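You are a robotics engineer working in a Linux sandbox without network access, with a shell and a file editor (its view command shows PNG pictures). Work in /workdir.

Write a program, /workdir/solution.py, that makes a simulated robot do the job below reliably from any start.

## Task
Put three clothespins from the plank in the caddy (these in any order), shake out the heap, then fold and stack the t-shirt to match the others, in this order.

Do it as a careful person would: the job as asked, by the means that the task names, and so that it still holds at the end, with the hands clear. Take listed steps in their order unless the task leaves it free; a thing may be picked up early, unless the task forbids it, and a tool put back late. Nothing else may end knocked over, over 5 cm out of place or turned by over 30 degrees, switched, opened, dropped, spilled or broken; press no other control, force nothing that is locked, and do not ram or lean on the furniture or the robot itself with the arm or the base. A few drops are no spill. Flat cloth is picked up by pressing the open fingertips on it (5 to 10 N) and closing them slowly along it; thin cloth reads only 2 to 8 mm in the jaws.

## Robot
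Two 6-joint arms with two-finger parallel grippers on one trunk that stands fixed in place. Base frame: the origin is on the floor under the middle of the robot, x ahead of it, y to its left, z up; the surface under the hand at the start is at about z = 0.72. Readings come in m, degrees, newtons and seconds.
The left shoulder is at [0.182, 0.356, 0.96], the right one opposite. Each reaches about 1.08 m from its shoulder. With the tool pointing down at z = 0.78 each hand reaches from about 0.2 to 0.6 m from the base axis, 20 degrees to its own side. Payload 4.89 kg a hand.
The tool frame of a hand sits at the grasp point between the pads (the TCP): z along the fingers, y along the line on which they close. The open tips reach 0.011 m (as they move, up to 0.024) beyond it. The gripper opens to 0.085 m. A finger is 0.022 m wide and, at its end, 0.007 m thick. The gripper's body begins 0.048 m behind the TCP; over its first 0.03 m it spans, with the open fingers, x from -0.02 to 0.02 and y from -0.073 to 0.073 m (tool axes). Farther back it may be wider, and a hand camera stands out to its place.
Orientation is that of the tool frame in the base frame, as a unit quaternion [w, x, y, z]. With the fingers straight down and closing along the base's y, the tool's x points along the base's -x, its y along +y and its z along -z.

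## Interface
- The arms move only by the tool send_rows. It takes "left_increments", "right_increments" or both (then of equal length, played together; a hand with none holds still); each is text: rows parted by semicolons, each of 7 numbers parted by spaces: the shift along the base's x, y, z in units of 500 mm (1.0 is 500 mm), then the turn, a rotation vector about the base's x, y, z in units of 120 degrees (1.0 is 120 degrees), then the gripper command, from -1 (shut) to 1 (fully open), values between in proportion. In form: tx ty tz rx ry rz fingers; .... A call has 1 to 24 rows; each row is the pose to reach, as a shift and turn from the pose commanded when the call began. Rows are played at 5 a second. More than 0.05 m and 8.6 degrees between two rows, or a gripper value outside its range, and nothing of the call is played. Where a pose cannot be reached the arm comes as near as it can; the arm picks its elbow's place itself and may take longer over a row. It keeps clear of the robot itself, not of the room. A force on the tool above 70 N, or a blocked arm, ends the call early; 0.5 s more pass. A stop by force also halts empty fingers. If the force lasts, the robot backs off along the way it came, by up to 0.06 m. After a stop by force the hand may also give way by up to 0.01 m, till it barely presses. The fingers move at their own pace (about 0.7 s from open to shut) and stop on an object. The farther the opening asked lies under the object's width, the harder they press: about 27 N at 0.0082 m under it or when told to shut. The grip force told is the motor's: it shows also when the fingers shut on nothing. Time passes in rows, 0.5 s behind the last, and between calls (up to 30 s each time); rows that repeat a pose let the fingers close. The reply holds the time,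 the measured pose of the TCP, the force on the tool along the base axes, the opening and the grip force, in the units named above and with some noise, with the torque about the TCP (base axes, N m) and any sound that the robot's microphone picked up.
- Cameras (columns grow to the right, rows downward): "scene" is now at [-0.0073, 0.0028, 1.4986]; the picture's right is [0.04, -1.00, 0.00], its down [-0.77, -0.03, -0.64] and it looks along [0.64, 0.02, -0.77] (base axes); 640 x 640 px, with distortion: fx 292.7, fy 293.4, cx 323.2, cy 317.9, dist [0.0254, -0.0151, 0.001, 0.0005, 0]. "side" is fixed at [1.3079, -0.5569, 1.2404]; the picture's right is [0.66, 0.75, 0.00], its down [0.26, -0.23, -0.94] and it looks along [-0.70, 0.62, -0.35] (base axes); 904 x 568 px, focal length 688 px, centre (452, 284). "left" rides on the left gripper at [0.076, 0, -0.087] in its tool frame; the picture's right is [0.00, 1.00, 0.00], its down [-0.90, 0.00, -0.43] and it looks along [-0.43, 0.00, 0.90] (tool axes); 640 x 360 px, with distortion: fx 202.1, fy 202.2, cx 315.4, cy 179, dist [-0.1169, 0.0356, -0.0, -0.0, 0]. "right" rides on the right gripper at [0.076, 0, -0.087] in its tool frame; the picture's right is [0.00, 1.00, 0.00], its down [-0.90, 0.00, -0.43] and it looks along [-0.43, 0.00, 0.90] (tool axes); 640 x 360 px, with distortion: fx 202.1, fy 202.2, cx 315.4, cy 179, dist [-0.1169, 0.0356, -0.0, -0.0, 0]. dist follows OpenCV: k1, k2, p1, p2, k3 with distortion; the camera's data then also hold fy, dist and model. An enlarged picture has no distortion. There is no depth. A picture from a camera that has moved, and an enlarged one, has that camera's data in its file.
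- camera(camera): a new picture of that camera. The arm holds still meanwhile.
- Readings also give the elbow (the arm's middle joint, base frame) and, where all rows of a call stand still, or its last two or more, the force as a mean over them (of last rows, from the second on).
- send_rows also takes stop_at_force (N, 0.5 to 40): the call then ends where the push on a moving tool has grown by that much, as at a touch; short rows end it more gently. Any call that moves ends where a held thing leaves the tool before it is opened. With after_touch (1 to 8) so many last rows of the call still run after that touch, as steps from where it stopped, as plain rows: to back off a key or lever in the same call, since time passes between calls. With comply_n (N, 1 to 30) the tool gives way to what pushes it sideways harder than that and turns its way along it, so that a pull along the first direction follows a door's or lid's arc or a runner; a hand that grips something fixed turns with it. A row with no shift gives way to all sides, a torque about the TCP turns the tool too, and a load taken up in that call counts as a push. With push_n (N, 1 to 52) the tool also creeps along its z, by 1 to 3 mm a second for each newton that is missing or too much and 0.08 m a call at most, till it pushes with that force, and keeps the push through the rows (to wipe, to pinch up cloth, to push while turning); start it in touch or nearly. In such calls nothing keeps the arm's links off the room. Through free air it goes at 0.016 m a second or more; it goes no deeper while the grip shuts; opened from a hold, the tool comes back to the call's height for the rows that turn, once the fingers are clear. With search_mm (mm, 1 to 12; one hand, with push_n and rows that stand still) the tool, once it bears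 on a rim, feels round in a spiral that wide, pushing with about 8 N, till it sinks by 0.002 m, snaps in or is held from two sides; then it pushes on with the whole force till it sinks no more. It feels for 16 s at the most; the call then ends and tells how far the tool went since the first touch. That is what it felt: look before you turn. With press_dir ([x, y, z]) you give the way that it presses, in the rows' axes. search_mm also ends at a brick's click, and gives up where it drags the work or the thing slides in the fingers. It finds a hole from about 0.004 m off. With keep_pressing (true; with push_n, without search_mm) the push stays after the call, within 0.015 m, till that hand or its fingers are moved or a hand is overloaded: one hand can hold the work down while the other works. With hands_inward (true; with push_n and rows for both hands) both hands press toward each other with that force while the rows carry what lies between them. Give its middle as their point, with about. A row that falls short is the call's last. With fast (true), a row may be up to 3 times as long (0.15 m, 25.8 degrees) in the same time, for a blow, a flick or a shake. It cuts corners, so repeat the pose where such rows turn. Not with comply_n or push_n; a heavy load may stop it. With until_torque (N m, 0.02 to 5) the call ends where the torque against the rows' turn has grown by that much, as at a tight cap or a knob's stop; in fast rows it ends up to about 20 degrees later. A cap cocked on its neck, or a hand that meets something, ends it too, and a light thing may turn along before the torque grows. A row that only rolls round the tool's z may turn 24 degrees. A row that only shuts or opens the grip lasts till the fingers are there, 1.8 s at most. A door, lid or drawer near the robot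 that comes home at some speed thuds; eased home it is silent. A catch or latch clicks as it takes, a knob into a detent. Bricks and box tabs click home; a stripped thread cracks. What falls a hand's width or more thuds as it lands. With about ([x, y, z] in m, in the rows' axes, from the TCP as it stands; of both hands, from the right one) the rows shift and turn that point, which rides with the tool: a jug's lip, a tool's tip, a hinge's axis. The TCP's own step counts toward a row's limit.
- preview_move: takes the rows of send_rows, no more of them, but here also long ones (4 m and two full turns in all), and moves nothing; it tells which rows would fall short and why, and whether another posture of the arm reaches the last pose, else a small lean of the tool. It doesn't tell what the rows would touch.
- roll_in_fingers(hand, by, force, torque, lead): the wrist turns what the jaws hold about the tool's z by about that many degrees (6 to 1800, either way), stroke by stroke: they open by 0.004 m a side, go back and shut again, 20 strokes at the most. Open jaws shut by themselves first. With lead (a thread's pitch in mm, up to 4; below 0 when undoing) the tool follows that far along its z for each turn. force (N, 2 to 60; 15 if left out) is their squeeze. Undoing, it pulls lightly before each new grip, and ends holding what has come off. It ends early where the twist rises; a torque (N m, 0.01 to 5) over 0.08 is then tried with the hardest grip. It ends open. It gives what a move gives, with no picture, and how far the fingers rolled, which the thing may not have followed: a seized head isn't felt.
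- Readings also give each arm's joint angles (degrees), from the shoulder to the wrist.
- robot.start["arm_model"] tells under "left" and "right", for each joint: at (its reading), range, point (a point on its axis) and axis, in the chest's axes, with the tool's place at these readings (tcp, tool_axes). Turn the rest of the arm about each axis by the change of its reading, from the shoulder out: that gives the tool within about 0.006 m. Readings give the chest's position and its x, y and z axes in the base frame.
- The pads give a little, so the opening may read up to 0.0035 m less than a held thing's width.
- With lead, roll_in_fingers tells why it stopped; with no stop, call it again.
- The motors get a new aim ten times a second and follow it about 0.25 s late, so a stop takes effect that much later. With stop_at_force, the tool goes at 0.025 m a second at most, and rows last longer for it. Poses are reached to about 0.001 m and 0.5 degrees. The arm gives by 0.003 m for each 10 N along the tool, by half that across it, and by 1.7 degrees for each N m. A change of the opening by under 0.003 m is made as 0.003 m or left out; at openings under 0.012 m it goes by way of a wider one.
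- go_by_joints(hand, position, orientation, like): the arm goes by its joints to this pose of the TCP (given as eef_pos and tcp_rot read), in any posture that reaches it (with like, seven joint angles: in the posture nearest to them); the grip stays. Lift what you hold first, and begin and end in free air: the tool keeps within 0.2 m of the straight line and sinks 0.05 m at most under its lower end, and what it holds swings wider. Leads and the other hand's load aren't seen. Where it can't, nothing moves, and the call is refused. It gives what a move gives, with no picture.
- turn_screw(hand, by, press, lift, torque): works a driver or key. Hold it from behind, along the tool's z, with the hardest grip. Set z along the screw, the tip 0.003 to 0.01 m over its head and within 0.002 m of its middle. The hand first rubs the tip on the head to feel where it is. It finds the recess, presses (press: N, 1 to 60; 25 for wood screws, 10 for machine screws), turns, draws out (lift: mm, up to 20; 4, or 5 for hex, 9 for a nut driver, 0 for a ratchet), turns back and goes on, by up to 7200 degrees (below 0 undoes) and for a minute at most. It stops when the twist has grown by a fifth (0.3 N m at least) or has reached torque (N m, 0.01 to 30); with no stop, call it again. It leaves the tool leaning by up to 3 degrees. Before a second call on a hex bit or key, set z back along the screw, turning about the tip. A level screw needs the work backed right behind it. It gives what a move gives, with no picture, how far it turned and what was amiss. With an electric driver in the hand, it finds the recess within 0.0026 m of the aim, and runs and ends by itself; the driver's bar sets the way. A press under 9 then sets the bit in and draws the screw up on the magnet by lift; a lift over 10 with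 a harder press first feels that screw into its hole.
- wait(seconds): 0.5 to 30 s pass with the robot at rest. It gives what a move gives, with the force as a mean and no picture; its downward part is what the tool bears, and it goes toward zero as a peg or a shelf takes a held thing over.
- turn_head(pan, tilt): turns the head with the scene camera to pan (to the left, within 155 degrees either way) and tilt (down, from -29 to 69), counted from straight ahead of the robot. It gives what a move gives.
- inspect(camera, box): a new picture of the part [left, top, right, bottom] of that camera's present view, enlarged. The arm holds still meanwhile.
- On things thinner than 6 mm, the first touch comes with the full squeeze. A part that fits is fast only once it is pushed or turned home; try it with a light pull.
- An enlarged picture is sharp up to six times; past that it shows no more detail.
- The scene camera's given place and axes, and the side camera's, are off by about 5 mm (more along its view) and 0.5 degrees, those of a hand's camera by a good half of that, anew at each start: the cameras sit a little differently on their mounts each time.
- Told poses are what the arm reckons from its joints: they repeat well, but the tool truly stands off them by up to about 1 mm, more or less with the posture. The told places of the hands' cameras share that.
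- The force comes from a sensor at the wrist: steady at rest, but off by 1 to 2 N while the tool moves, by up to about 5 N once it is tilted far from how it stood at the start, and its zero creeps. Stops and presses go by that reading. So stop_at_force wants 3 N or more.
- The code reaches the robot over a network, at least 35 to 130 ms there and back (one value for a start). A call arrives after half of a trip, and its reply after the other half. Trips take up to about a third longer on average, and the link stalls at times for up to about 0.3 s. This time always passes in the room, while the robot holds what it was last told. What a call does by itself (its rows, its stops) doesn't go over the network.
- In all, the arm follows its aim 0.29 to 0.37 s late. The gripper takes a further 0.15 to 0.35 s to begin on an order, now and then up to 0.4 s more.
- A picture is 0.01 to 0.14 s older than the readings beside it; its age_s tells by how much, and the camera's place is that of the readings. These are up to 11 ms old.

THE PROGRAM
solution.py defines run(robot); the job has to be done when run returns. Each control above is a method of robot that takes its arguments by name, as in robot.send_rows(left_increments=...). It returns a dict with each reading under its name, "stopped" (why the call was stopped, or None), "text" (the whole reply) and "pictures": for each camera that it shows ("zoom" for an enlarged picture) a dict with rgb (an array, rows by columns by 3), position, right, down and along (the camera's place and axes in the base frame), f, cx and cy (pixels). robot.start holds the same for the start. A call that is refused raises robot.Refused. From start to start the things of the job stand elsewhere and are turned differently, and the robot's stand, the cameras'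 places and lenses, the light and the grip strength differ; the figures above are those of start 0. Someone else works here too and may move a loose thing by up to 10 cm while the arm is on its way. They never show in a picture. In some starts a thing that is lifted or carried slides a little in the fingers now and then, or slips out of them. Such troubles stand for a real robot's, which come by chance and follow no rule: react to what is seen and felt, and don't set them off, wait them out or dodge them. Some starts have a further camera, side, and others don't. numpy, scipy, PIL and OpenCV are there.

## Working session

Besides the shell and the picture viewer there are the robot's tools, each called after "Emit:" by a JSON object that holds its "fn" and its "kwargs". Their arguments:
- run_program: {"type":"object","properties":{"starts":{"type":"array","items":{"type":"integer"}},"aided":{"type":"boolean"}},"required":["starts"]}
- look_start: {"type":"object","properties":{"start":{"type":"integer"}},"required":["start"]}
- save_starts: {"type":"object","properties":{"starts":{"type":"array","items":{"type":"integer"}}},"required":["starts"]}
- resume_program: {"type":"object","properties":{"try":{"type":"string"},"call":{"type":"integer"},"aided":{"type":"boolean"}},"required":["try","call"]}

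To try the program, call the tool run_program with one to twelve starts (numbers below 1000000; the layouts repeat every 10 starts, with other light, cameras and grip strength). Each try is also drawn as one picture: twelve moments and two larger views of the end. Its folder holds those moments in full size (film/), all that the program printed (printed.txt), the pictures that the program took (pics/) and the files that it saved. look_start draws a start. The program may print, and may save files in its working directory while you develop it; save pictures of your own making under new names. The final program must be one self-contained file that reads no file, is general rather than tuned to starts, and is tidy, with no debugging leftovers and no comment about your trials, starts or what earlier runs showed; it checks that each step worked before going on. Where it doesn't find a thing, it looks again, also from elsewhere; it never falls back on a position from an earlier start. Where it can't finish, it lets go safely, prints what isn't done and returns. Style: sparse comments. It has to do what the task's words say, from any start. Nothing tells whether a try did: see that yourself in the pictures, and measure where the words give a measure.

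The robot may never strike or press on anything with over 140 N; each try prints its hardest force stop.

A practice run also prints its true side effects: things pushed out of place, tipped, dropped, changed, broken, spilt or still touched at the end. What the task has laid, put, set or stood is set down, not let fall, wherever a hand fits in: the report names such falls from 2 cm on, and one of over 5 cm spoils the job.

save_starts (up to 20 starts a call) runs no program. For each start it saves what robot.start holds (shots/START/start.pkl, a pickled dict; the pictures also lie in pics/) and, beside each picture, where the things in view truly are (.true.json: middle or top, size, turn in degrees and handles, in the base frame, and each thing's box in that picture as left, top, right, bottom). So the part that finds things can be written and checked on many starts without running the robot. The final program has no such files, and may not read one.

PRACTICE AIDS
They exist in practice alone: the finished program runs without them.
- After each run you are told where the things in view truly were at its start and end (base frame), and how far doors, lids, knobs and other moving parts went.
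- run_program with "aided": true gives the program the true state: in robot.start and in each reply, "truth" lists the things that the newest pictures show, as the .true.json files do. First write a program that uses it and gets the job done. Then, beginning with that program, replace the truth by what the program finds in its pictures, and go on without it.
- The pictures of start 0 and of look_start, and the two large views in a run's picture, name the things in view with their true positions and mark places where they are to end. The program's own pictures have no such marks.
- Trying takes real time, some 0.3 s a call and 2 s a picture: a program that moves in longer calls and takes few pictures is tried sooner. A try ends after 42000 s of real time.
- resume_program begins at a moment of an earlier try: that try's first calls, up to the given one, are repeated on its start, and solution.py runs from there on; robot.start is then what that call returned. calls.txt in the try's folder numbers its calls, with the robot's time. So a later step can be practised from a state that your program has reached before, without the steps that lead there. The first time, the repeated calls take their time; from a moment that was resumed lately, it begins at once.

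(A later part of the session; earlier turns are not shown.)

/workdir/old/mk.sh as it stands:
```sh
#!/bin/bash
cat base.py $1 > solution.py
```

```bash
cd /workdir; cat src/d_pins.py src/e_pile.py src/x_debug.py; cat mk.sh
```

```text
def pin_templates(cell, side=(0.0, 0.0)):
    """A pin lying flat and one on its edge: dark in its gaps, round it and on the side that the camera sees."""
    cells = square_cells(0.063, cell)
    top = inward(PIN, cells) + 0.0005
    flank = np.max([inward(PIN, cells - share * np.array(side)) for share in (0.5, 1)], 0) > 0
    ahead, aside = cells[..., 0], np.abs(cells[..., 1])
    gaps = (aside < 0.2 * (-0.01 - ahead)) | (aside + 0.7 * np.abs(ahead - 0.023) < 0.003)
    shadow = np.where(top < 0, np.maximum(flank, 0.8 * over(1 + top / 0.009)), 0)
    near, templates = top > -0.016, []
    for dark in (np.maximum(shadow, 0.8 * gaps * (top > 0)), shadow):
        centred = near * (dark - dark[near].mean())
        templates.append(np.float32(centred / over(centred).sum()))
    return templates


def darkness(colours, cell):
    grey = cv2.GaussianBlur(colours[..., :2].mean(-1), (0, 0), 0.5)
    usual = cv2.medianBlur(grey.astype(np.uint8), int(0.05 / cell) | 1) + 1.0
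    return np.clip(1 - grey / usual, -0.05, 0.25)


def pin_shadows(scene, grid, pictures, z):
    """Darkness on the bare wood, as a mean of the pictures that see it."""
    total, count = 0, 0
    for picture in pictures:
        colours = grid.warp(picture, z)
        hidden = (redness(colours) > 0.6) | (blueness(colours) > 0.5) | (colours.sum(-1) == 0)
        clear = ~morph(morph(hidden, cv2.MORPH_OPEN, 0.025 / grid.cell), cv2.MORPH_DILATE, 0.02 / grid.cell)
        total, count = total + darkness(colours, grid.cell) * clear, count + clear
    wood = (scene.table.distance(grid.xy) < -0.006) & (scene.board.distance(grid.xy) > 0.025) & (scene.caddy.distance(grid.xy) > 0.008)
    return total / np.maximum(count, 1) * wood * np.where(np.abs(scene.plank.distance(grid.xy) - 0.002) < 0.004, 0.5, 1)


def find_pins(scene, pictures, area, most):
    """What looks most like pins in the area, the clearest first."""
    grid = Grid(area, 0.002, 0.06)
    dark, (flat, on_edge) = pin_shadows(scene, grid, pictures, TABLE_Z + 0.022), pin_templates(grid.cell)
    bias, pins = -9.0 * (area.distance(grid.xy) > 0), []
    for _ in range(most):
        pin, score = max(grid.match([(dark, flat)], np.arange(0, 360, 10), bias),
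                         grid.match([(dark, on_edge)], np.arange(0, 180, 10), bias), key=lambda found: found[1])
        if score < 0.045:
            break
        pins.append(Box(pin.centre, pin.yaw, *np.ptp(PIN, axis=0)))
        dark[pins[-1].distance(grid.xy) < 0.01] = 0
    return pins


def on_plank(scene, pin):
    return scene.plank.distance(pin.at(np.linspace(-0.036, 0.036, 7))).min() < -0.002


def fit_pin(scene, picture, pin):
    """A pin's exact place in a close picture, and how sure that is."""
    raised = 1 if scene.plank.distance(pin.centre) < 0 else 0.65 * on_plank(scene, pin)
    top = TABLE_Z + PIN_HEIGHT + raised * (PLANK_Z - TABLE_Z)
    camera = np.array(picture['position'])
    side = pin.local(camera[:2]) * PIN_HEIGHT / (camera[2] - top)
    grid = Grid(around(pin.centre, 0.085), 0.001)
    dark, bias = pin_shadows(scene, grid, [picture], top), -9.0 * (norm(grid.xy - pin.centre) > 0.02)
    found, score = max((grid.match([(dark, template)], pin.yaw + turn + np.arange(-12, 13, 3), bias)
                        for turn, sign in ((0, 1), (180, -1)) for template in pin_templates(grid.cell, sign * side)),
                       key=lambda fit: fit[1])
    return Box(found.centre, found.yaw, pin.length, pin.width), score


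class Pins:
    """Gathers the pins into the caddy, and moves the caddy."""

    def __init__(self, rig, scene):
        self.rig, self.scene, self.hand = rig, scene, scene.inner
        self.loose, self.lane_yaw = [], None

    def search(self, wide):
        """Looks over the plank and round it; a wide search has other views and takes in more of the table."""
        scene, hand = self.scene, self.hand
        spots = [(-0.24, 0.0), (0.0, 0.0), (0.17, 0.0)] if wide < 2 else list(itertools.product((-0.3, -0.05, 0.17), (0.2, -0.1)))
        yaw, pictures = 0 if wide == 1 else 90 * SIDE[hand], []
        for x, y in spots:
            xy = np.array([np.clip(scene.plank.centre[0] + x, scene.near + 0.1, scene.near + 0.72), scene.plank.centre[1] + scene.side * y])
            pictures.append(scene.look(hand, xy, 0.4, yaw, box=CLEAR_VIEW))
        plank, score = find_plank(pictures[1:2] if wide < 2 else pictures[2:4], around(scene.plank.centre, 0.12))
        if score > 0.35:
            scene.plank = plank
        area = Box((scene.table.centre[0], scene.plank.centre[1]), 0.0, scene.table.length, 0.9 if wide == 2 else 0.56)
        self.loose = find_pins(scene, pictures, area, 3 + wide)

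    def grip_for(self, pin):
        """The hand's pose for a pin, and how far along the hand's x the pin's middle will then lie."""
        scene, hand = self.scene, self.hand
        flip, skew, pitch, roll, shift, offset = combinations(
            (0, 180), (0, 15, -15, 30, -30, 45, -45), (0, 12, 22, 30, 36, -12, -22, -32, -42, -50, -57), (0, 10, -10),
            (0, 0.012, -0.012, 0.022, -0.022), (0, 0.005, -0.005))
        yaw = natural_yaw(hand, pin.yaw + flip + skew, pin.centre)
        grip = Box(pin.at(shift), yaw)
        grip.centre = grip.at(0, offset)
        gap = (pin.width + 0.022 * np.abs(sine(skew))) / sine(90 - skew) + 0.022
        fingers = np.array([grip.at(ahead, side * (gap / 2 + out)) for ahead in (-0.011, 0.011) for side in (1, -1) for out in (0, 0.008)])
        room = scene.plank.distance(fingers).min(0)
        cost = 0.6 * np.abs(skew) + 0.5 * np.abs(pitch) + 2 * np.abs(roll) + 500 * np.abs(shift) + 800 * np.abs(offset)
        if on_plank(scene, pin):
            level = np.where((room > 0.006) & (scene.plank.distance(pin.centre) > 0), TABLE_Z + 0.007, PLANK_Z)
        else:
            level, cost = TABLE_Z, cost + 5000 * over(0.007 - room)
        for other in [scene.board, scene.caddy] + [p for p in self.loose if norm(p.centre - pin.centre) > 0.018]:
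            cost += 3000 * over(0.006 - other.distance(fingers).min(0))
        z = level + 0.001 + 0.011 * np.abs(sine(pitch)) + (gap / 2 + 0.007) * np.abs(sine(roll)) / 2
        poses = to(grip.centre, z, yaw, grip.along * pitch[:, None] + grip.across * roll[:, None], gap)
        best = (cost + scene.clash(hand, poses)).argmin()
        return poses[best], -shift[best] * np.sign(toward(yaw[best]) @ pin.along)

    def pick(self, pin):
        """Looks close and takes the pin; gives where its middle is in the hand, or None."""
        rig, scene, hand = self.rig, self.scene, self.hand
        for aside in (0, 0.004, -0.004):
            picture = scene.look(hand, pin.centre, 0.24, box=CLEAR_VIEW)
            pin, score = fit_pin(scene, picture, pin)
            if score < 0.06:
                return None
            pose, middle = self.grip_for(pin)
            pose[:2] += aside * toward(pose[3] + 90)
            above = pose.copy()
            above[2] += 0.03
            rig.move(*rig.travel(hand, above))
            touched = rig.move({hand: pose, 'pace': 0.01}, touch=4)
            if not touched or rig.pose[hand][2] < pose[2] + 0.005:
                rig.move({hand: to(z=max(pose[2], rig.pose[hand][2] + 0.003 * touched), gap=pose[6])},
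                         {hand: to(gap=0.022)}, {hand: to(gap=0), 'rows': 3})
                if 0.009 < rig.gap(hand) < 0.026:
                    return middle
            rig.move({hand: to(gap=pose[6])}, {hand: to(z=above[2]), 'pace': FINE})
        return None

    def place(self, middle, lane):
        """Sets the held pin down on the caddy's floor."""
        rig, scene, hand = self.rig, self.scene, self.hand
        pitch = rig.pose[hand][4:6] @ toward(rig.pose[hand][3])
        for attempt in range(3):
            if self.lane_yaw is None:
                self.lane_yaw = scene.caddy.yaw
                self.lane_yaw += 90 * (abs(wrap(self.lane_yaw - heading(scene.caddy.centre - AXIS[hand]), 180)) > 45)
            caddy = scene.see_caddy(yaw=rig.nearest_yaw(hand, self.lane_yaw, scene.caddy.centre), gap=0)
            if not rig.holds(hand):
                raise Trouble('the pin has slipped')
            self.lane_yaw += wrap(caddy.yaw - self.lane_yaw, 90)
            yaw, lean = rig.nearest_yaw(hand, self.lane_yaw, caddy.centre), np.clip(pitch, -28, 28)
            xy = Box(caddy.centre, self.lane_yaw).at(0, lane * (1 - attempt / 2)) - middle * toward(yaw)
            floor = TABLE_Z + 0.005 + 0.011 * abs(sine(lean))
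            rig.move(*rig.travel(hand, to(xy, CADDY_Z + 0.03, yaw, lean * toward(yaw))))
            rig.move({hand: to(z=floor), 'pace': 0.01}, touch=4)
            if rig.pose[hand][2] < floor + 0.028:
                break
        rig.move({hand: to(gap=0.029), 'rows': 3}, {hand: to(z=CADDY_Z + 0.04), 'pace': 0.015})

    def count(self):
        """How many pins the caddy holds, by the wood that shows in it."""
        caddy = self.scene.see_caddy()
        grid = Grid(Box(caddy.centre, caddy.yaw, 0.15, 0.15), 0.001)
        colours = grid.warp(self.rig.picture(self.hand, CLEAR_VIEW), TABLE_Z + 0.02)
        wood = blobs(ratio(colours, 0, 2) > 0.05, 150)
        return int(round(sum(part.sum() for part in wood if caddy.distance(grid.xy[part]).max() < 0.002) / 1400))

    def gather(self):
        rig, hand, inside, searches = self.rig, self.hand, 0, 0
        while inside < 3:
            if not self.loose:
                if searches == 6:
                    raise Trouble('only %d pins are in the caddy' % inside)
                self.search(searches % 3)
                searches += 1
                continue
            try:
                middle = self.pick(self.loose.pop(0))
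                if middle is None:
                    continue
                self.place(middle, (0.027, -0.027, 0)[inside])
            except Trouble:
                rig.move({hand: to(gap=0.04)})
                self.loose = []
            inside = self.count()

    def way_for_caddy(self, start, end):
        """A point to pass on the way that keeps the caddy clear of the pile, the pins and the table's edge."""
        scene = self.scene
        via = Grid(scene.table, 0.03).xy.reshape(-1, 2)
        share = np.linspace(0.15, 1, 8)[:, None, None]
        path = np.concatenate([start + share * (via - start), end + share * (via - end)])
        cost = norm(via - start) + norm(via - end) + 20 * over(scene.table.distance(path) + 0.08).sum(0)
        cost += 20 * over(0.29 - reach(self.hand, path)).sum(0) + 20 * over(0.11 - scene.pile.distance(path)).sum(0)
        for pin in self.loose:
            cost += (10 if on_plank(scene, pin) else 1) * over(0.1 - pin.distance(path)).sum(0)
        return via[cost.argmin()]

    def move_caddy(self, end, pace):
        """Carries the caddy by a wall, just off the table and without turning it."""
        rig, scene, hand = self.rig, self.scene, self.hand
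        for _ in range(5):
            caddy = scene.see_caddy()
            if norm(caddy.centre - end) < 0.02:
                return
            wall, flip = combinations(caddy.yaw + np.arange(0, 360, 90), (90, -90))
            offset = 0.0655 * toward(wall)
            yaw = natural_yaw(hand, wall + flip, caddy.centre + offset)
            poses, ends = (to(xy + offset, CADDY_Z - 0.018, yaw, (0, 0), 0.04) for xy in (caddy.centre, end))
            cost = scene.clash(hand, poses, caddy=0) + scene.clash(hand, ends, caddy=0)
            for thing in self.loose + [scene.plank, scene.pile]:
                cost += 500 * over(0.05 - thing.distance(poses[:, :2]))
            pose, offset = poses[cost.argmin()], offset[cost.argmin()]
            try:
                rig.move(*rig.travel(hand, to(pose[:2], CADDY_Z + 0.025, pose[3], (0, 0), 0.04)))
                if not rig.move({hand: pose, 'pace': 0.01}, touch=4):
                    rig.move({hand: to(gap=0.014), 'rows': 2}, {hand: to(gap=0), 'rows': 4})
                if rig.holds(hand):
                    rig.move({hand: to(z=pose[2] + 0.024), 'pace': 0.01},
                             {hand: to(self.way_for_caddy(caddy.centre, end) + offset), 'pace': pace}, {hand: to(end + offset), 'pace': pace})
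                    rig.move({hand: to(z=pose[2] - 0.012), 'pace': 0.005}, touch=3)
            except Trouble:
                pass
            rig.move({hand: to(gap=0.03), 'rows': 3}, {hand: to(z=CADDY_Z + 0.04), 'pace': 0.015})
        raise Trouble('the caddy does not get to its place')

    def parking_place(self, work):
        """A place for the caddy at the pile's end of the table, out of the way of the pile's place of work."""
        scene = self.scene
        xy = np.vstack([Grid(scene.table, 0.02).xy.reshape(-1, 2), scene.caddy.centre])
        span = reach(self.hand, xy)
        cost = scene.side * xy[:, 1] + 0.1 * norm(xy - scene.caddy.centre) - 0.1 * (norm(xy - scene.caddy.centre) == 0)
        cost += 10 * (over(scene.table.distance(xy) + 0.105) + over(0.19 - scene.bench.distance(xy)) + over(0.33 - span) + over(span - 0.88))
        for thing, room in [(scene.board, 0.12), (scene.plank, 0.11), (work, 0.17)] + [(pin, 0.13) for pin in self.loose]:
            cost += 10 * over(room - thing.distance(xy))
        return xy[cost.argmin()]


GRIP = 0.1


def laying_poses(scene, pile, hand, ahead, height):
    """Poses of a hand that lays a shirt on the pile by its fold, each hand on its own side and leaning outward."""
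    side = np.sign(pile.local(AXIS[scene.outer])[..., 1]) * (1 if hand == scene.outer else -1)
    inward_yaw = pile.yaw - 90 * side
    xy = pile.at(ahead, side * GRIP)
    return to(xy, PILE_Z + height, natural_yaw(hand, inward_yaw, xy), toward(inward_yaw) * (36 if hand == scene.outer else 12), 0)


def stray(centre, yaw, aim):
    """About how far the pile's corners are from where they should be."""
    return np.hypot(norm(centre - aim.centre), 0.25 * np.radians(wrap(yaw - aim.yaw)))


def slide(centre, yaw, contact, way, step, share):
    """The pile's pose after a point of it is moved by a step; share is how freely it turns."""
    arm = Box(0, yaw).at(contact[..., 0], contact[..., 1])
    yaw = yaw + np.degrees(share * step * dot(left_of(arm), way) / (0.03 + dot(arm, arm)))
    return centre + arm + step * way - Box(0, yaw).at(contact[..., 0], contact[..., 1]), yaw


class Pile:
    """Draws the pile to where both hands reach it, and pushes it home again."""

    def __init__(self, rig, scene):
        self.rig, self.scene, self.hand = rig, scene, scene.inner
        self.home = scene.pile

    def work_cost(self, pile):
        scene = self.scene
        end, lead = (laying_poses(scene, pile, scene.outer, *at) for at in ((0.17, 0.025), (-0.18, 0.37)))
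        cost = strain(scene.outer, end[..., :3], end[..., 4:6]) + strain(scene.outer, lead[..., :3], 1.25 * lead[..., 4:6])
        for ahead in (-0.18, 0.17):
            cost += 2000 * over(0.42 - reach(scene.inner, laying_poses(scene, pile, scene.outer, ahead, 0)[..., :2]))
        return cost

    def work_place(self):
        """The nearest such place at which the pile still lies partly on its board or on the plank."""
        scene, home = self.scene, self.home
        x, y, turn = combinations(np.arange(-0.4, 0.4, 0.02), np.arange(0, 0.5, 0.02), np.arange(-60, 61, 5))
        piles = Box(home.centre + np.stack([x, scene.side * y], -1), home.yaw + turn, home.length, home.width)
        rest = np.min([piles.distance(point) for thing in (scene.board, scene.plank) for point in thing.rim(5)], 0)
        cost = self.work_cost(piles) + 100 * np.hypot(x, y) + 100 * y + 0.3 * np.abs(turn) + 1000 * over(rest + 0.06)
        cost += 1000 * over(scene.table.distance(piles.rim()).max(0) + 0.005)
        best = cost.argmin()
        return Box(piles.centre[best], piles.yaw[best], home.length, home.width)

    def best_stroke(self, aim, contacts, ways, share):
        """Of strokes given in the pile's frame, the one to begin with so that two of them come nearest the aim."""
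        pile, scene = self.scene.pile, self.scene
        step = (stray(pile.centre, pile.yaw, aim) + 0.04) / 12

        def play(centre, yaw):
            centre, yaw = centre[..., None, :] + 0 * contacts, yaw[..., None] + 0 * ways
            way, point = toward(yaw + ways), Box(centre, yaw).at(*contacts.T)
            cost, states = 0, []
            for count in range(1, 13):
                centre, yaw = slide(centre, yaw, contacts, way, step, share)
                for finger in (point - 0.04 * way, point + count * step * way):
                    span = reach(self.hand, finger)
                    cost = np.maximum(cost, 3 * (over(span - 0.99) + over(0.29 - span) + over(0.1 - scene.bench.distance(finger))
                                                 + over(0.05 - scene.caddy.distance(finger))))
                cost = np.maximum(cost, over(scene.table.distance(centre) + 0.15))
                states.append((centre, yaw, cost))
            return (np.array(part) for part in zip(*states))

        centres, yaws, costs = play(pile.centre, np.array(pile.yaw))
        first = stray(centres, yaws, aim)
        later_centres, later_yaws, later_costs = play(centres, yaws)
        second = (stray(later_centres, later_yaws, aim) + later_costs).min((0, -1))
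        total = costs + 0.25 * first + 0.75 * np.minimum(first, second + 0.004)
        count, best = np.unravel_index(total.argmin(), total.shape)
        if total.min() > stray(pile.centre, pile.yaw, aim) - 0.003:
            return None
        return pile.at(*contacts[best]), pile.yaw + ways[best], (count + 1) * step

    def draw_out(self, aim):
        """Slides the pile by pressing on its top."""
        rig, scene, hand = self.rig, self.scene, self.hand
        ahead, aside, ways = combinations((-0.11, 0, 0.12), (-0.09, 0, 0.09), np.arange(0, 360, 20))
        for _ in range(10):
            pile = scene.see_pile()
            if stray(pile.centre, pile.yaw, aim) < 0.05 and self.work_cost(pile) < self.work_cost(aim) + 6:
                return
            stroke = self.best_stroke(aim, np.stack([ahead, aside], -1), ways, 0.5)
            if stroke is None:
                break
            xy, way, length = stroke
            rig.move(*rig.travel(hand, to(xy, PILE_Z + 0.02, heading(xy - AXIS[hand]), (0, 0), 0)))
            if rig.move({hand: to(z=PILE_Z - 0.03), 'pace': 0.008}, touch=4):
                rig.move({hand: to(), 'rows': 4}, {hand: to(xy + min(length, 0.25) * toward(way)), 'pace': 0.014}, press=9)
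        if self.work_cost(scene.see_pile()) > self.work_cost(aim) + 60:
            raise Trouble('the pile does not come within reach of both hands')

    def push_home(self, z):
        """Slides the pile by pushing at its edges, which leaves the shirt on top alone."""
        rig, scene, hand = self.rig, self.scene, self.hand
        edges = [((a, s * 0.139), -90 * s) for a in (-0.12, -0.06, 0, 0.07, 0.14) for s in (1, -1)]
        edges += [((a, b), way) for a, way in ((-0.17, 0), (0.18, 180)) for b in (-0.11, -0.05, 0, 0.05, 0.11)]
        contacts = np.repeat([contact for contact, _ in edges], 3, 0)
        ways = np.array([way + turn for _, way in edges for turn in (-20, 0, 20)], float)
        for _ in range(12):
            pile = scene.see_pile(z=z)
            stroke = stray(pile.centre, pile.yaw, self.home) > 0.011 and self.best_stroke(self.home, contacts, ways, 1.0)
            if not stroke:
                break
            xy, way, length = stroke
            start, end = xy - 0.04 * toward(way), xy + (min(length, 0.22) - 0.011) * toward(way)
            path = start + np.linspace(0, 1, 12)[:, None] * (end - start)
            raised = min(scene.plank.distance(path).min(), scene.board.distance(path).min()) < 0.03
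            poses = to(start, (PLANK_Z if raised else TABLE_Z) + 0.006, natural_yaw(hand, way + np.array([0, 180]), start), 10 * toward(way), 0)
            pose = poses[scene.clash(hand, poses).argmin()]
            rig.move(*rig.travel(hand, to(start, PILE_Z + 0.02, pose[3], pose[4:6], 0), PILE_Z + 0.08))
            if not rig.move({hand: pose, 'pace': 0.01}, touch=4):
                rig.move({hand: to(end), 'pace': 0.012}, {hand: to()}, {hand: to(end - 0.025 * toward(way)), 'pace': 0.012})
        if stray(scene.pile.centre, scene.pile.yaw, self.home) > 0.035:
            raise Trouble('the pile is not back in its place')


import time
def log(*a):
    with open('log.txt','a') as f: print(*a,file=f)
np.set_printoptions(precision=3,suppress=True,linewidth=200)
class Timed:
    def __init__(s,r): s.r=r; s.start=r.start; s.Refused=r.Refused; s.t=r.start.get('time_s',0); s.n=0; s.truth=r.start.get('truth',[]); s.k=0
    def __getattr__(s,k):
        def f(**kw):
            t=time.time(); o=getattr(s.r,k)(**kw); s.n+=1
            T=o.get('time_s',s.t); x=''
            if 'truth' in o and k in('camera','inspect'): s.truth=o['truth']
            if k=='send_rows':
                n=max(len(v.split(';')) for q,v in kw.items() if q.endswith('increments'))
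                x='rows %d '%n+' '.join('%s %s F%s g%.4f/%.0f'%(h[0],np.array(o[h+'_eef_pos']),np.array(o[h+'_force']),o[h+'_finger_gap'],o[h+'_gripper_force']) for h in HANDS if h+'_increments' in kw)
                if o['stopped']: x+=' STOP '+o['stopped']
                tx=o.get('text','')
                for l in tx.split('\n'):
                    if any(w in l for w in('short','sound','heard','slow','nearest')): x+=' | '+l[:200]
            log('  [%d %s w%.0f t%.1f+%.1f] %s'%(s.n,k[:4],time.time()-t,s.t,T-s.t,x)); s.t=T
            return o
        return f
def shirt_truth(r):
    for t in r.truth:
        if t['name']=='orange t-shirt': log('   truth',{k:v for k,v in t.items() if k not in('name','box')})
def snap(rig,tag,pts,cam='scene'):
    r=rig.robot; c=rig.picture(cam); uv=project(c,np.array(pts,float)); h,w=c['rgb'].shape[:2]
    lo=np.clip(uv.min(0)-5,0,[w-20,h-20]); hi=np.clip(uv.max(0)+5,20,[w,h])
    z=r.inspect(camera=cam,box=[int(lo[0]),int(lo[1]),int(hi[0]),int(hi[1])])['pictures']['zoom']
    r.k+=1; cv2.imwrite('d%02d_%s.jpg'%(r.k,tag),z['rgb'][...,::-1]); log('snap',r.k,tag); shirt_truth(r)
def trace(cls,*names):
    for n in names:
        def mk(n,f):
            def g(self,*a,**k):
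                log('>',n,*[x for x in a if not callable(x) and not isinstance(x,Box)],k or ''); o=f(self,*a,**k)
                if o is not None: log('<',n,[vars(x) if isinstance(x,Box) else x for x in o] if isinstance(o,tuple) else o)
                return o
            return g
        setattr(cls,n,mk(n,getattr(cls,n)))
def debug_see(Shirt):
    see=Shirt.see; pic=Rig.picture; keep=[]
    def picture(self,c):
        p=pic(self,c); keep.append(p); return p
    Rig.picture=picture
    def see2(self,hands,z=TABLE_Z+0.004):
        keep.clear()
        try: return see(self,hands,z)
        finally:
            r=self.rig.robot; ims=[]
            if self.points is not None:
                m=np.zeros(self.grid.xy.shape[:2],np.uint8); ij=np.round((self.points-self.grid.xy[0,0])/self.grid.cell).astype(int).clip(0,np.array(m.shape)-1); m[ij[:,0],ij[:,1]]=1
                cs,_=cv2.findContours(m,cv2.RETR_LIST,cv2.CHAIN_APPROX_NONE)
                for p in keep:
                    im=self.grid.warp(p,z).astype(np.uint8)[...,::-1].copy(); cv2.drawContours(im,cs,-1,(0,160,0),1); im=im[::-1,::-1]
                    ims.append(im[:,-290:] if self.side<0 else im[:,:290])
                r.k+=1
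                if ims: cv2.imwrite('d%02d_see.jpg'%r.k,np.vstack(ims))
                log('see',r.k,hands,'area %.3f ink %.5f'%(len(self.points)*self.grid.cell**2,self.ink)); shirt_truth(r)
    Shirt.see=see2
# heap, near, end, caddy, plank, pile
LAYOUTS={0:((.668,-.204),.31,-.39,(.521,.262,-140),(.85,.435,0),(.933,.692,4)),1:((.589,-.317),.21,-.5,(.489,.235,23),(.759,.293,-1),(.838,.592,0)),
2:((.626,-.714),.25,-.85,(.59,-.027,172),(.766,-.028,0),(.851,.253,4)),3:((.785,.112),.255,.31,(.655,-.36,-108),(.545,-.52,0),(.508,-.81,183)),
4:((.687,-.353),.3,-.5,(.762,.195,64),(.86,.295,-4),(.925,.583,1)),5:((.586,-.268),.3,-.46,(.701,.299,126),(.85,.375,0),(.93,.63,0)),
6:((.784,.017),.26,.2,(.835,-.808,100),(.581,-.614,1),(.474,-.88,181)),7:((.627,-.486),.26,-.65,(.48,.06,-13),(.81,.16,5),(.84,.44,7)),
8:((.693,-.237),.31,-.39,(.458,.45,-15),(.834,.417,-6),(.917,.71,1)),9:((.596,-.39),.22,-.5,(.617,.219,-69),(.764,.318,-7),(.812,.601,8))}
class Known:
    def __init__(s,k):
        h,n,e,c,p,q=LAYOUTS[k]; s.k=k; s.heap=np.array(h); s.table=Box((n+.415,e-np.sign(e)*.645),(1,0),.83,1.29)
        s.caddy=Box(c[:2],toward(c[2]),.13,.14); s.plank=Box(p[:2],toward(p[2]),.32,.15); s.pile=Box(q[:2],toward(q[2]),.372,.286); s.plank_z=.734; s.pile_z=.773
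def layout(robot):
    c=[t for t in robot.start['truth'] if t['name']=='orange t-shirt'][0]['centre']
    return min(LAYOUTS,key=lambda k:np.hypot(*(np.array(LAYOUTS[k][0])-c[:2])))
def ticket():
    import os
    for i in range(99):
        try: os.mkdir('/tmp/ticket/%d'%i); return i
        except FileExistsError: pass
#!/bin/bash
cd /workdir/src; cat "$@" > ../solution.py
```

```bash
cd /workdir; cat old/src1/d_shirt.py
```

```text
BODY_WIDTH, BODY_LENGTH, SLEEVE_SPAN, SLEEVE_AT = 0.475, 0.68, 0.69, 0.51
JAW = 0.046


class Shirt:
    """Shakes the heap out, lays it face down, folds it and stacks it."""

    def __init__(self, rig, scene):
        self.rig, self.scene = rig, scene
        self.outer = 'left' if scene.heap[1] > scene.pile.centre[1] else 'right'
        self.inner, self.side = OTHER[self.outer], SIDE[self.outer]
        table = scene.table
        self.near = table.centre[0] - table.length / 2
        self.end = table.centre[1] + self.side * table.width / 2
        blocked = np.vstack([scene.caddy.corners(), scene.plank.corners()])[:, 1]
        self.limit = self.side * (self.side * blocked).max()
        self.middle = (self.end + self.limit) / 2
        self.grid = Grid(table, 0.003, 0.01)
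        self.free = scene.pile.distance(self.grid.xy) > 0.07
        self.spot = self.plan_spot()
        self.points, self.ink = None, 0.0

    def plan_spot(self):
        """Middle of the hem and direction of a flat shirt that is clear of things and within reach."""
        scene = self.scene
        x, y, angle = (a.ravel() for a in np.meshgrid(self.near + np.arange(0.02, 0.2, 0.01),
                                                      self.middle + np.arange(-0.25, 0.25, 0.01), np.arange(-35, 36, 2.5)))
        hem, along = np.stack([x, y], -1), toward(angle)

        def at(ahead, aside):
            return hem + ahead * along + aside * left_of(along)

        def over(value):
            return np.maximum(value, 0)

        cost = 0.0004 * np.abs(angle) + 0.1 * x
        for hand, s in SIDE.items():
            for ahead in np.arange(0, 0.63, 0.05):
                edge = at(ahead, s * BODY_WIDTH / 2)
                cost += 2 * over(scene.table.distance(edge) + 0.025)
            cost += 0.5 * over(scene.table.distance(at(SLEEVE_AT, s * SLEEVE_SPAN / 2)) + 0.01)
            cost += 2 * over(0.36 - norm(at(0.03, -s * 0.085) - AXIS[hand]))
            cost += 2 * over(scene.table.distance(at(BODY_LENGTH, s * 0.12)) + 0.02)
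            cost += 2 * over(norm(at(BODY_LENGTH, s * 0.22) - AXIS[hand]) - 0.99)
            cost += over(norm(at(0.58, s * 0.1) - AXIS[hand]) - 0.95)
            cost += 4 * over(0.3 - norm(at(0, s * 0.22) - AXIS[hand]))
        cost += 2 * over(norm(at(0.33, 0) - AXIS[self.inner]) - 0.92)
        for thing, body_weight, sleeve_weight in ((scene.caddy, 4, 2), (scene.plank, 0.6, 0.1)):
            corners = thing.corners()
            rim = np.vstack([corners, (corners + np.roll(corners, 1, 0)) / 2])[:, None] - hem
            ahead, aside = (rim * along).sum(-1), -self.side * (rim * left_of(along)).sum(-1)
            sleeve = np.interp(ahead, [0.34, 0.39, SLEEVE_AT, 0.64, 0.72], [0, 0.27, SLEEVE_SPAN / 2, 0.24, 0])
            cost += body_weight * over((BODY_WIDTH / 2 + 0.03 - aside) * (ahead < 0.7)).max(0)
            cost += sleeve_weight * over(sleeve + 0.025 - aside).max(0)
        return Box(hem[cost.argmin()], along[cost.argmin()], 0, BODY_WIDTH)

    def see(self, hands, z=TABLE_Z + 0.004):
        """The cloth on the table, from the cameras of these hands."""
        mask, self.ink = False, 0.0
        for hand in hands:
            colours = self.grid.warp(self.rig.picture(hand), z)
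            seen = cloth_mask(colours) & self.free
            mask = mask | seen
            self.ink = max(self.ink, print_area(colours, seen, self.grid.cell))
        parts = blobs(mask, 400)
        if not parts:
            raise Trouble('the shirt is not in sight')
        self.points = self.grid.xy[parts[0]]
        return self.points

    def hover(self, hand, xy, yaw, height=0.3):
        """A pose from which the hand's camera has xy in the clear middle of its view."""
        yaw = self.rig.nearest_yaw(hand, yaw, xy)
        return to(xy + (0.05 - 0.1 * height) * toward(yaw), TABLE_Z + height, yaw, (0, 0), OPEN)

    def overview(self, centre, along, *before, spread=0.19, height=0.42, z=TABLE_Z + 0.004):
        """Both hands look down on the garment, each from its own side."""
        poses = {}
        for hand, s in SIDE.items():
            xy = centre + s * spread * left_of(along)
            xy = AXIS[hand] + unit(xy - AXIS[hand]) * min(norm(xy - AXIS[hand]), 0.86)
            poses[hand] = to(xy, TABLE_Z + height, heading(along) - 90 * s, (0, 0), OPEN)
        self.rig.move(*before, poses)
        return self.see(HANDS, z)

    def pinch(self, edges, jaw=JAW, slack=20, sweep=True, depth=0.002, yaws=None):
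        """Takes up cloth at {hand: (edge point, way into the cloth)}; tells whether every hand has some."""
        rig, poses, ways = self.rig, {}, {}
        turns = np.arange(-slack, slack + 1, 5.0)
        for hand, (edge, inward) in edges.items():
            xy = edge + (jaw / 2 - 0.007) * inward
            on_plank = self.scene.plank.distance(xy + np.outer([-0.5, 0, 0.5], inward) * jaw).min() < 0.008
            z = (self.scene.plank_z if on_plank else TABLE_Z) - depth
            if yaws:
                options, penalties = yaws[hand] + turns, 0.7 * np.abs(turns)
            else:
                options = (wrap(heading(inward) + 90, 180) + np.array([-180, 0, 180])[:, None] + turns).ravel()
                penalties = 0.7 * np.abs(np.tile(turns, 3)) + 0.1 * np.abs(options - rig.pose[hand][3])
            poses[hand], cost = grip_pose(hand, xy, z, options, penalties)
            if cost > 250:
                raise Trouble('the cloth is out of reach')
            closing = toward(poses[hand][3] + 90)
            ways[hand] = closing * np.sign(closing @ inward) * (jaw / 2 - 0.003) * sweep

        def leg(up, share, gap, **options):
            return {h: to(p[:2] + share * ways[h], p[2] + up, p[3], p[4:6], gap) for h, p in poses.items()} | options

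        # The hand follows the closing, so that the finger on the cloth stands still and the shirt stays put.
        rig.move(leg(0.09, 0, jaw), leg(0.045, 0, jaw), leg(0.018, 0, jaw), leg(0.006, 0, jaw), leg(0, 0, jaw, rows=2),
                 leg(0, 0.35, 0.65 * jaw), leg(0, 0.7, 0.3 * jaw), leg(0.001, 1, 0.01), leg(0.001, 1, 0), leg(0.001, 1, 0))
        return all(rig.holds(hand) for hand in edges)

    def let_go(self, hands, gap=0.05, up=0.08):
        """The legs that open these hands and lift them off."""
        return [{h: to(gap=gap) for h in hands}, {h: to(z=self.rig.pose[h][2] + up) for h in hands} | {'pace': 0.04}]

    def take(self, find, thickest=0.02, **options):
        """Pinches where find() says, with a new look and a firmer press after a miss."""
        for attempt in range(3):
            edges = find()
            looked = {hand: self.rig.pose[hand].copy() for hand in edges}
            if self.pinch(edges, depth=0.002 + 0.0012 * attempt, **options):
                if attempt or all(self.rig.gap(hand) < thickest for hand in edges):
                    return
            self.rig.move(*self.let_go(edges), looked)
        raise Trouble('the fingers get no hold of the cloth')

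    def pair(self, centre, across, width, z, yaws=None, **options):
        """Both hands on a line that runs from the right one to the left one."""
        return {hand: to(centre + s * width / 2 * across, z, yaws and yaws[hand], (0, 0)) for hand, s in SIDE.items()} | options

    def span(self):
        return norm(self.rig.pose['left'][:3] - self.rig.pose['right'][:3])

    def tauten(self, centre, across, z, width, most):
        """Draws the hands apart until the cloth between them is just taut; gives that width."""
        def tension():
            return (self.rig.force('right') - self.rig.force('left'))[:2] @ across / 2

        slack, step = tension(), 0.05
        while width < most:
            width, step = width + step, 0.03
            self.rig.move(self.pair(centre, across, width, z, rows=2))
            pull = tension() - slack
            if pull > 1.2:
                return width - min(max(pull - 2.5, 0) / 150, 0.04)
        return width

    @staticmethod
    def shake(leg, z, stroke=0.08):
        """Legs for two sharp strokes down from z and back."""
        return [leg(z - down) for down in (stroke, 0, stroke, 0, 0)]

    def hang_up(self):
        """The outer hand lifts the heap by its farthest corner, shakes it and trails its lowest tip on the table."""
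        rig, hand = self.rig, self.outer
        rig.move({hand: self.hover(hand, self.scene.heap, 0, 0.42)})

        def corner():
            points = self.see([hand], TABLE_Z + 0.015)
            score = norm(points - points.mean(0)) - np.maximum(norm(points - AXIS[hand]) - 0.95, 0)
            return {hand: tip_of(points, score - 5 * np.maximum(self.scene.table.distance(points) + 0.02, 0))}

        self.take(corner, jaw=0.06, slack=40, thickest=OPEN)
        top = np.array([self.near + 0.14, self.limit + self.side * 0.16])
        top[0] = max(top[0], AXIS[hand][0] + np.sqrt(max(0.5 ** 2 - (top[1] - AXIS[hand][1]) ** 2, 0)))
        way = unit(np.array([self.near + 0.66, self.end - self.side * 0.1]) - top)
        yaw = rig.nearest_yaw(hand, heading(top - AXIS[hand]), top)
        start = rig.pose[hand][:2]
        rig.move({hand: to(z=TABLE_Z + 0.06), 'pace': 0.03}, {hand: to(start + 0.3 * (top - start), 1.15), 'pace': CARRY},
                 {hand: to(top, 1.6, yaw, 45 * arm_plane(hand, top))}, *self.shake(lambda z: {hand: to(z=z)}, 1.6))
        tip = top + 0.1 * way
        rig.move({hand: to(top + 0.1 * way, 1.49), 'pace': CARRY}, {hand: to(top + 0.35 * way, 1.31), 'pace': CARRY},
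                 {hand: to(top + 0.58 * way, 1.2, tilt=20 * way), 'pace': CARRY},
                 {self.inner: self.hover(self.inner, tip, heading(way) + 90, 0.25)})

        def lowest():
            points = self.see([self.inner])
            return {self.inner: tip_of(points, -(points @ way))}

        self.take(lowest, slack=45, thickest=0.009)

    def open_diagonal(self):
        """Stretches the shirt between two opposite corners, lays it down and takes the corner that trails."""
        rig, outer, inner = self.rig, self.outer, self.inner
        across, y = np.array([0.0, 1.0]), self.middle + self.side * 0.03
        centre, width = np.array([self.near + 0.45, y]), min(self.span(), 0.66)
        yaws = {hand: rig.nearest_yaw(hand, 0, centre + s * 0.35 * across) for hand, s in SIDE.items()}
        rig.move({inner: to(z=TABLE_Z + 0.06), 'pace': 0.03}, self.pair(centre, across, width, 1.36, yaws),
                 *self.shake(lambda z: self.pair(centre, across, width, z), 1.36))
        width = self.tauten(centre, across, 1.36, width, 0.76)
        first, last = np.array([self.near + 0.62, y]), np.array([self.near + 0.08, y])
        low = self.pair(last, across, width - 0.02, TABLE_Z + 0.04, pace=0.06)
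        low[inner][2] += 0.1
        rig.move(*self.shake(lambda z: self.pair(centre, across, width, z), 1.36)[:-1],
                 self.pair(first, across, width, 1.24, pace=CARRY), low)
        far = np.array([self.near + 0.48, y - self.side * 0.05])
        rig.move(*self.let_go([outer]), {outer: self.hover(outer, far, 90, 0.28)})

        def trailing():
            points = self.see([outer])
            return {outer: tip_of(points, points @ toward(-12 * self.side))}

        self.take(trailing, slack=45, thickest=0.009)

    def front_shows(self, centre, across, width, z):
        """Whether the print of the hanging shirt faces the robot."""
        aside, drop = np.arange(-width / 2, width / 2 + 0.1, 0.003), np.arange(0.02, 0.5, 0.003)
        line = centre + self.side * aside[:, None] * across
        points = np.dstack([np.tile(line, (len(drop), 1, 1)), np.tile(z - drop[:, None], len(aside))])
        colours = sample(self.rig.picture('scene'), points)
        red = redness(colours)
        return print_area(colours, (red > np.median(red) - 0.2) & (colours[..., 0] > 35), 0.003) > 0.0006

    def lay_by_side(self):
        """Lays the shirt, held along one side, face down and aslant, so that each hand can get at a hem corner."""
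        rig = self.rig
        inward = min(-self.side * self.limit - 0.05, 0.66 - self.side * self.end, 0.3)
        slant = np.clip(np.degrees(np.arcsin(np.clip((inward + 0.23) / BODY_WIDTH, 0, 1))), 5, 28)
        along = toward(self.side * (90 - slant))
        across, outward = self.side * along, -self.side * left_of(along)
        far_corner = np.array([max(self.near + 0.05, 0.32) + BODY_WIDTH * outward[0] - 0.01, -self.side * inward])
        self.hem = Box(far_corner - BODY_WIDTH / 2 * outward, along, 0, BODY_WIDTH)
        width = self.span()
        far = far_corner + along * (width / 2 + 0.02)
        centre = far - 0.2 * outward
        yaws = {h: rig.nearest_yaw(h, heading(across), centre + s * width / 2 * across) for h, s in SIDE.items()}
        rig.move({self.outer: to(z=TABLE_Z + 0.06), 'pace': 0.03}, self.pair(centre, across, width - 0.04, 1.4, yaws),
                 *self.shake(lambda z: self.pair(centre, across, width - 0.04, z), 1.4))
        width = self.tauten(centre, across, 1.4, width - 0.04, 0.68)
        near = far - 0.45 * outward
        first, last = (far + 0.04 * outward, near) if self.front_shows(centre, across, width, 1.4) else (near - 0.06 * outward, far)
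        rig.move(*self.shake(lambda z: self.pair(centre, across, width, z), 1.4)[:-1],
                 self.pair(first, across, width, 1.27, pace=CARRY), self.pair(first, across, width, 1.22),
                 self.pair(last, across, width, TABLE_Z + 0.03, pace=0.06))
        self.overview(far_corner - 0.23 * outward + 0.2 * along, toward(self.side * 30), *self.let_go(HANDS))

    def hem_corners(self):
        hem, score = find_hem(self.points, BODY_WIDTH)
        if score < 0.6:
            raise Trouble('no hem to be seen')
        local, edges = hem.local(self.points), {}
        for hand, s in SIDE.items():
            close = norm(local - [0, s * BODY_WIDTH / 2]) < 0.1
            corner = self.points[close][np.argsort(local[close] @ [-1, s])[-4:]].mean(0)
            edges[hand] = (corner - s * 0.022 * left_of(hem.along) - 0.002 * hem.along, hem.along)
        return hem, edges

    def lay_by_hem(self):
        """Lifts the shirt by both hem corners, shakes it and lays it out flat with the hem toward the robot."""
        rig, spot = self.rig, self.spot
        looks = iter([lambda: None, lambda: self.see(HANDS), lambda: self.see(HANDS)])

        def corners():
            next(looks)()
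            return self.hem_corners()[1]

        angle = heading(self.hem_corners()[0].along)
        self.take(corners, slack=30, yaws={h: angle - 90 * s for h, s in SIDE.items()})
        across, width = left_of(spot.along), min(self.span() + 0.01, BODY_WIDTH - 0.025)
        yaws = {h: heading(spot.along) - 90 * s for h, s in SIDE.items()}
        centre, top = spot.at(0.42), TABLE_Z + BODY_LENGTH
        between = (rig.pose['left'][:2] + rig.pose['right'][:2] + 2 * centre) / 4
        rig.move({h: to(z=TABLE_Z + 0.06) for h in HANDS} | {'pace': 0.03},
                 self.pair(between, toward((angle + heading(spot.along)) / 2 + 90), width - 0.01, 1.15, pace=CARRY),
                 self.pair(centre, across, width, top + 0.13, yaws),
                 *self.shake(lambda z: self.pair(centre, across, width, z), top + 0.13))
        rig.move(self.pair(spot.at(BODY_LENGTH), across, width, top + 0.01, pace=0.06),
                 self.pair(spot.at(BODY_LENGTH - 0.08), across, width, top - 0.07, pace=LAY),
                 self.pair(spot.at(0.08), across, width, TABLE_Z + 0.06, pace=0.06),
                 self.pair(spot.at(0.02), across, width, TABLE_Z + 0.015, pace=0.04))
        self.overview(spot.at(0.34), spot.along, *self.let_go(HANDS))

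    def flat_frame(self):
        """The frame of the flat shirt, from the middle of its hem toward its collar; and its length."""
        hem, score = find_hem(self.points, BODY_WIDTH)
        local = hem.local(self.points)
        stations = np.arange(0.05, 0.38, 0.04)
        edges = np.array([outline(local, ahead) for ahead in stations])
        slope, offset = np.polyfit(stations, edges.mean(1), 1)
        frame = Box(hem.at(0, offset), unit(hem.at(1, slope) - hem.centre), 0, np.diff(edges).mean())
        local = frame.local(self.points)
        start = np.percentile(local[np.abs(local[:, 1]) < 0.14, 0], 0.5) - 0.003
        frame.centre = frame.at(start)
        frame.length = min(local[np.abs(local[:, 1] - s * 0.1) < 0.02, 0].max() for s in (1, -1)) - start
        return frame, score

    def turn_over(self, hand, end, height, tilt):
        """Legs that carry a pinched edge over in an arc."""
        start = self.rig.pose[hand]
        radius = norm(end - start[:2]) / 2
        legs = []
        for angle in np.linspace(0, np.pi, 5 + int(radius / 0.03))[1:]:
            share = (1 - np.cos(angle)) / 2
            z = start[2] + share * (height - start[2]) + 0.72 * radius * np.sin(angle)
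            legs.append({hand: to(start[:2] + share * (end - start[:2]), z, tilt=start[4:6] + share * (tilt - start[4:6]))})
        return legs

    def fold_in(self, frame, edges):
        """Pinches these edges and turns each over the fold line on its side."""
        rig, across, half = self.rig, left_of(frame.along), self.scene.pile.width / 2 - 0.004
        if not self.pinch(edges, slack=10):
            rig.move(*self.let_go(edges))
            return
        legs = []
        for hand, (edge, inward) in edges.items():
            s = SIDE[hand]
            ahead, aside = frame.local(edge + (JAW - 0.012) * inward)
            end = frame.at(ahead, s * (2 * half + 0.01) - aside)
            legs += self.turn_over(hand, end, TABLE_Z + 0.022, s * 15 * across)
            legs += [{hand: to()}, {hand: to(gap=0.04)}, {hand: to(z=TABLE_Z + 0.09), 'pace': 0.04},
                     {hand: to(frame.at(ahead, s * 0.25), TABLE_Z + 0.16, tilt=(0, 0))}]
        rig.move(*legs)

    def fold_sides(self, frame):
        across = left_of(frame.along)

        def hem_edges():
            sides = outline(frame.local(self.points), 0.04)
            return {h: (frame.at(0.04, sides[int(s > 0)]), -s * across) for h, s in SIDE.items()
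                    if s * sides[int(s > 0)] > self.scene.pile.width / 2 + 0.05}

        def sleeves():
            local, edges = frame.local(self.points), {}
            upper = local[:, 0] > 0.4
            for hand, s in SIDE.items():
                on_table = 5 * np.maximum(self.scene.table.distance(self.points[upper]) + 0.012, 0)
                tip, _ = tip_of(self.points[upper], s * local[upper, 1] - on_table - 0.1 * np.abs(local[upper, 0] - SLEEVE_AT))
                if s * frame.local(tip)[1] > self.scene.pile.width / 2 + 0.05:
                    edges[hand] = (tip, -s * across)
            return edges

        for find in self.fold_order(hem_edges, sleeves):
            edges = find()
            if edges:
                self.fold_in(frame, edges)
                self.overview(frame.at(0.34), frame.along, height=0.3)

    def fold_order(self, hem_edges, sleeves):
        return hem_edges, sleeves, hem_edges, sleeves

    def fold_up(self, frame):
        """Turns the hem end of the strip over toward the collar."""
        rig, along = self.rig, frame.along
        looks = iter([lambda: None, lambda: self.see(HANDS), lambda: self.see(HANDS)])

        def corners():
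            next(looks)()
            local, edges = frame.local(self.points), {}
            sides = outline(local, 0.05)
            for hand, s in SIDE.items():
                aside = sides[int(s > 0)] - s * 0.04
                edges[hand] = (frame.at(np.percentile(local[np.abs(local[:, 1] - aside) < 0.012, 0], 0.5), aside), along)
            self.grips = edges
            return edges

        self.take(corners, slack=0, yaws={h: heading(along) - 90 * s for h, s in SIDE.items()})
        local = frame.local(self.points)
        collar = np.mean([local[np.abs(local[:, 1] - s * 0.1) < 0.02, 0].max() for s in (1, -1)])
        fold = collar - (self.scene.pile.length - 0.005)
        arcs = []
        for hand in HANDS:
            held = frame.local(self.grips[hand][0])[0] + JAW - 0.012
            end = frame.at(2 * fold - held - 0.014, frame.local(rig.pose[hand][:2])[1])
            arcs.append(self.turn_over(hand, end, TABLE_Z + 0.04, -20 * along))
        count = min(map(len, arcs))
        rig.move(*[a | b for a, b in zip(arcs[0][-count:], arcs[1][-count:])], {h: to() for h in HANDS})
        self.overview(frame.at(0.5), along, *self.let_go(HANDS, 0.04), height=0.3, z=TABLE_Z + 0.015)

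    def stack(self, frame):
        """Lifts the folded shirt by its fold, and lays it on the pile collar first, which turns it face up."""
        rig, hand, pile, along = self.rig, self.inner, self.scene.pile, frame.along
        looks = iter([lambda: None, lambda: self.see(HANDS), lambda: self.see(HANDS)])
        turn = wrap(heading(pile.along) - heading(along))
        yaw = heading(along) - 90 * SIDE[hand]
        if abs(turn) > 90:
            turn = 180 * SIDE[hand] + wrap(turn + 180)

        def fold_edge():
            next(looks)()
            local = frame.local(self.points)
            start = np.percentile(local[:, 0], 1)
            aside = outline(local, start + 0.06).mean()
            self.length = np.percentile(local[:, 0], 99.5) - start
            return {hand: (frame.at(local[np.abs(local[:, 1] - aside) < 0.03, 0].min(), aside), along)}

        xy = np.array([0.5, self.end])
        park = to(xy, 1.15, heading(xy - AXIS[self.outer]) - 60 * self.side)
        rig.move({self.outer: park})
        self.take(fold_edge, jaw=0.06, slack=25, thickest=OPEN, yaws={hand: yaw})
        length = self.length - 0.04
        start = rig.pose[hand].copy()
        legs = [{hand: to(start[:2] + length * (1 - np.cos(a)) * along, TABLE_Z + length * np.sin(a)), 'pace': LAY}
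                for a in np.radians([20, 40, 60])]
        top = self.scene.pile_z
        first, last = pile.at(-pile.length / 2 - 0.02), pile.at(pile.length / 2 - 0.035)
        rig.move(*legs, {hand: to(start[:2] + 0.6 * length * along, top + length + 0.08, tilt=(0, 0)), 'pace': LAY},
                 {hand: to(first, yaw=start[3] + turn), 'pace': 0.07}, {hand: to(), 'rows': 3})
        rig.move({hand: to(first, top + length + 0.01), 'pace': 0.035},
                 {hand: to(last, top + 0.035, tilt=-25 * pile.along), 'pace': 0.035}, {hand: to()})
        back = -0.08 * finger_axis(rig.sent[hand][4:6])
        rig.move({hand: to(gap=0.05)}, {hand: to(last + back[:2], top + 0.045 + back[2]), 'pace': 0.03},
                 {hand: self.hover(hand, pile.at(-0.05), 90, 0.4)})

    def do(self):
        self.hang_up()
        self.open_diagonal()
        self.lay_by_side()
        self.lay_by_hem()
        frame, score = self.flat_frame()
        self.fold_sides(frame)
        self.fold_up(frame)
        self.stack(frame)
```

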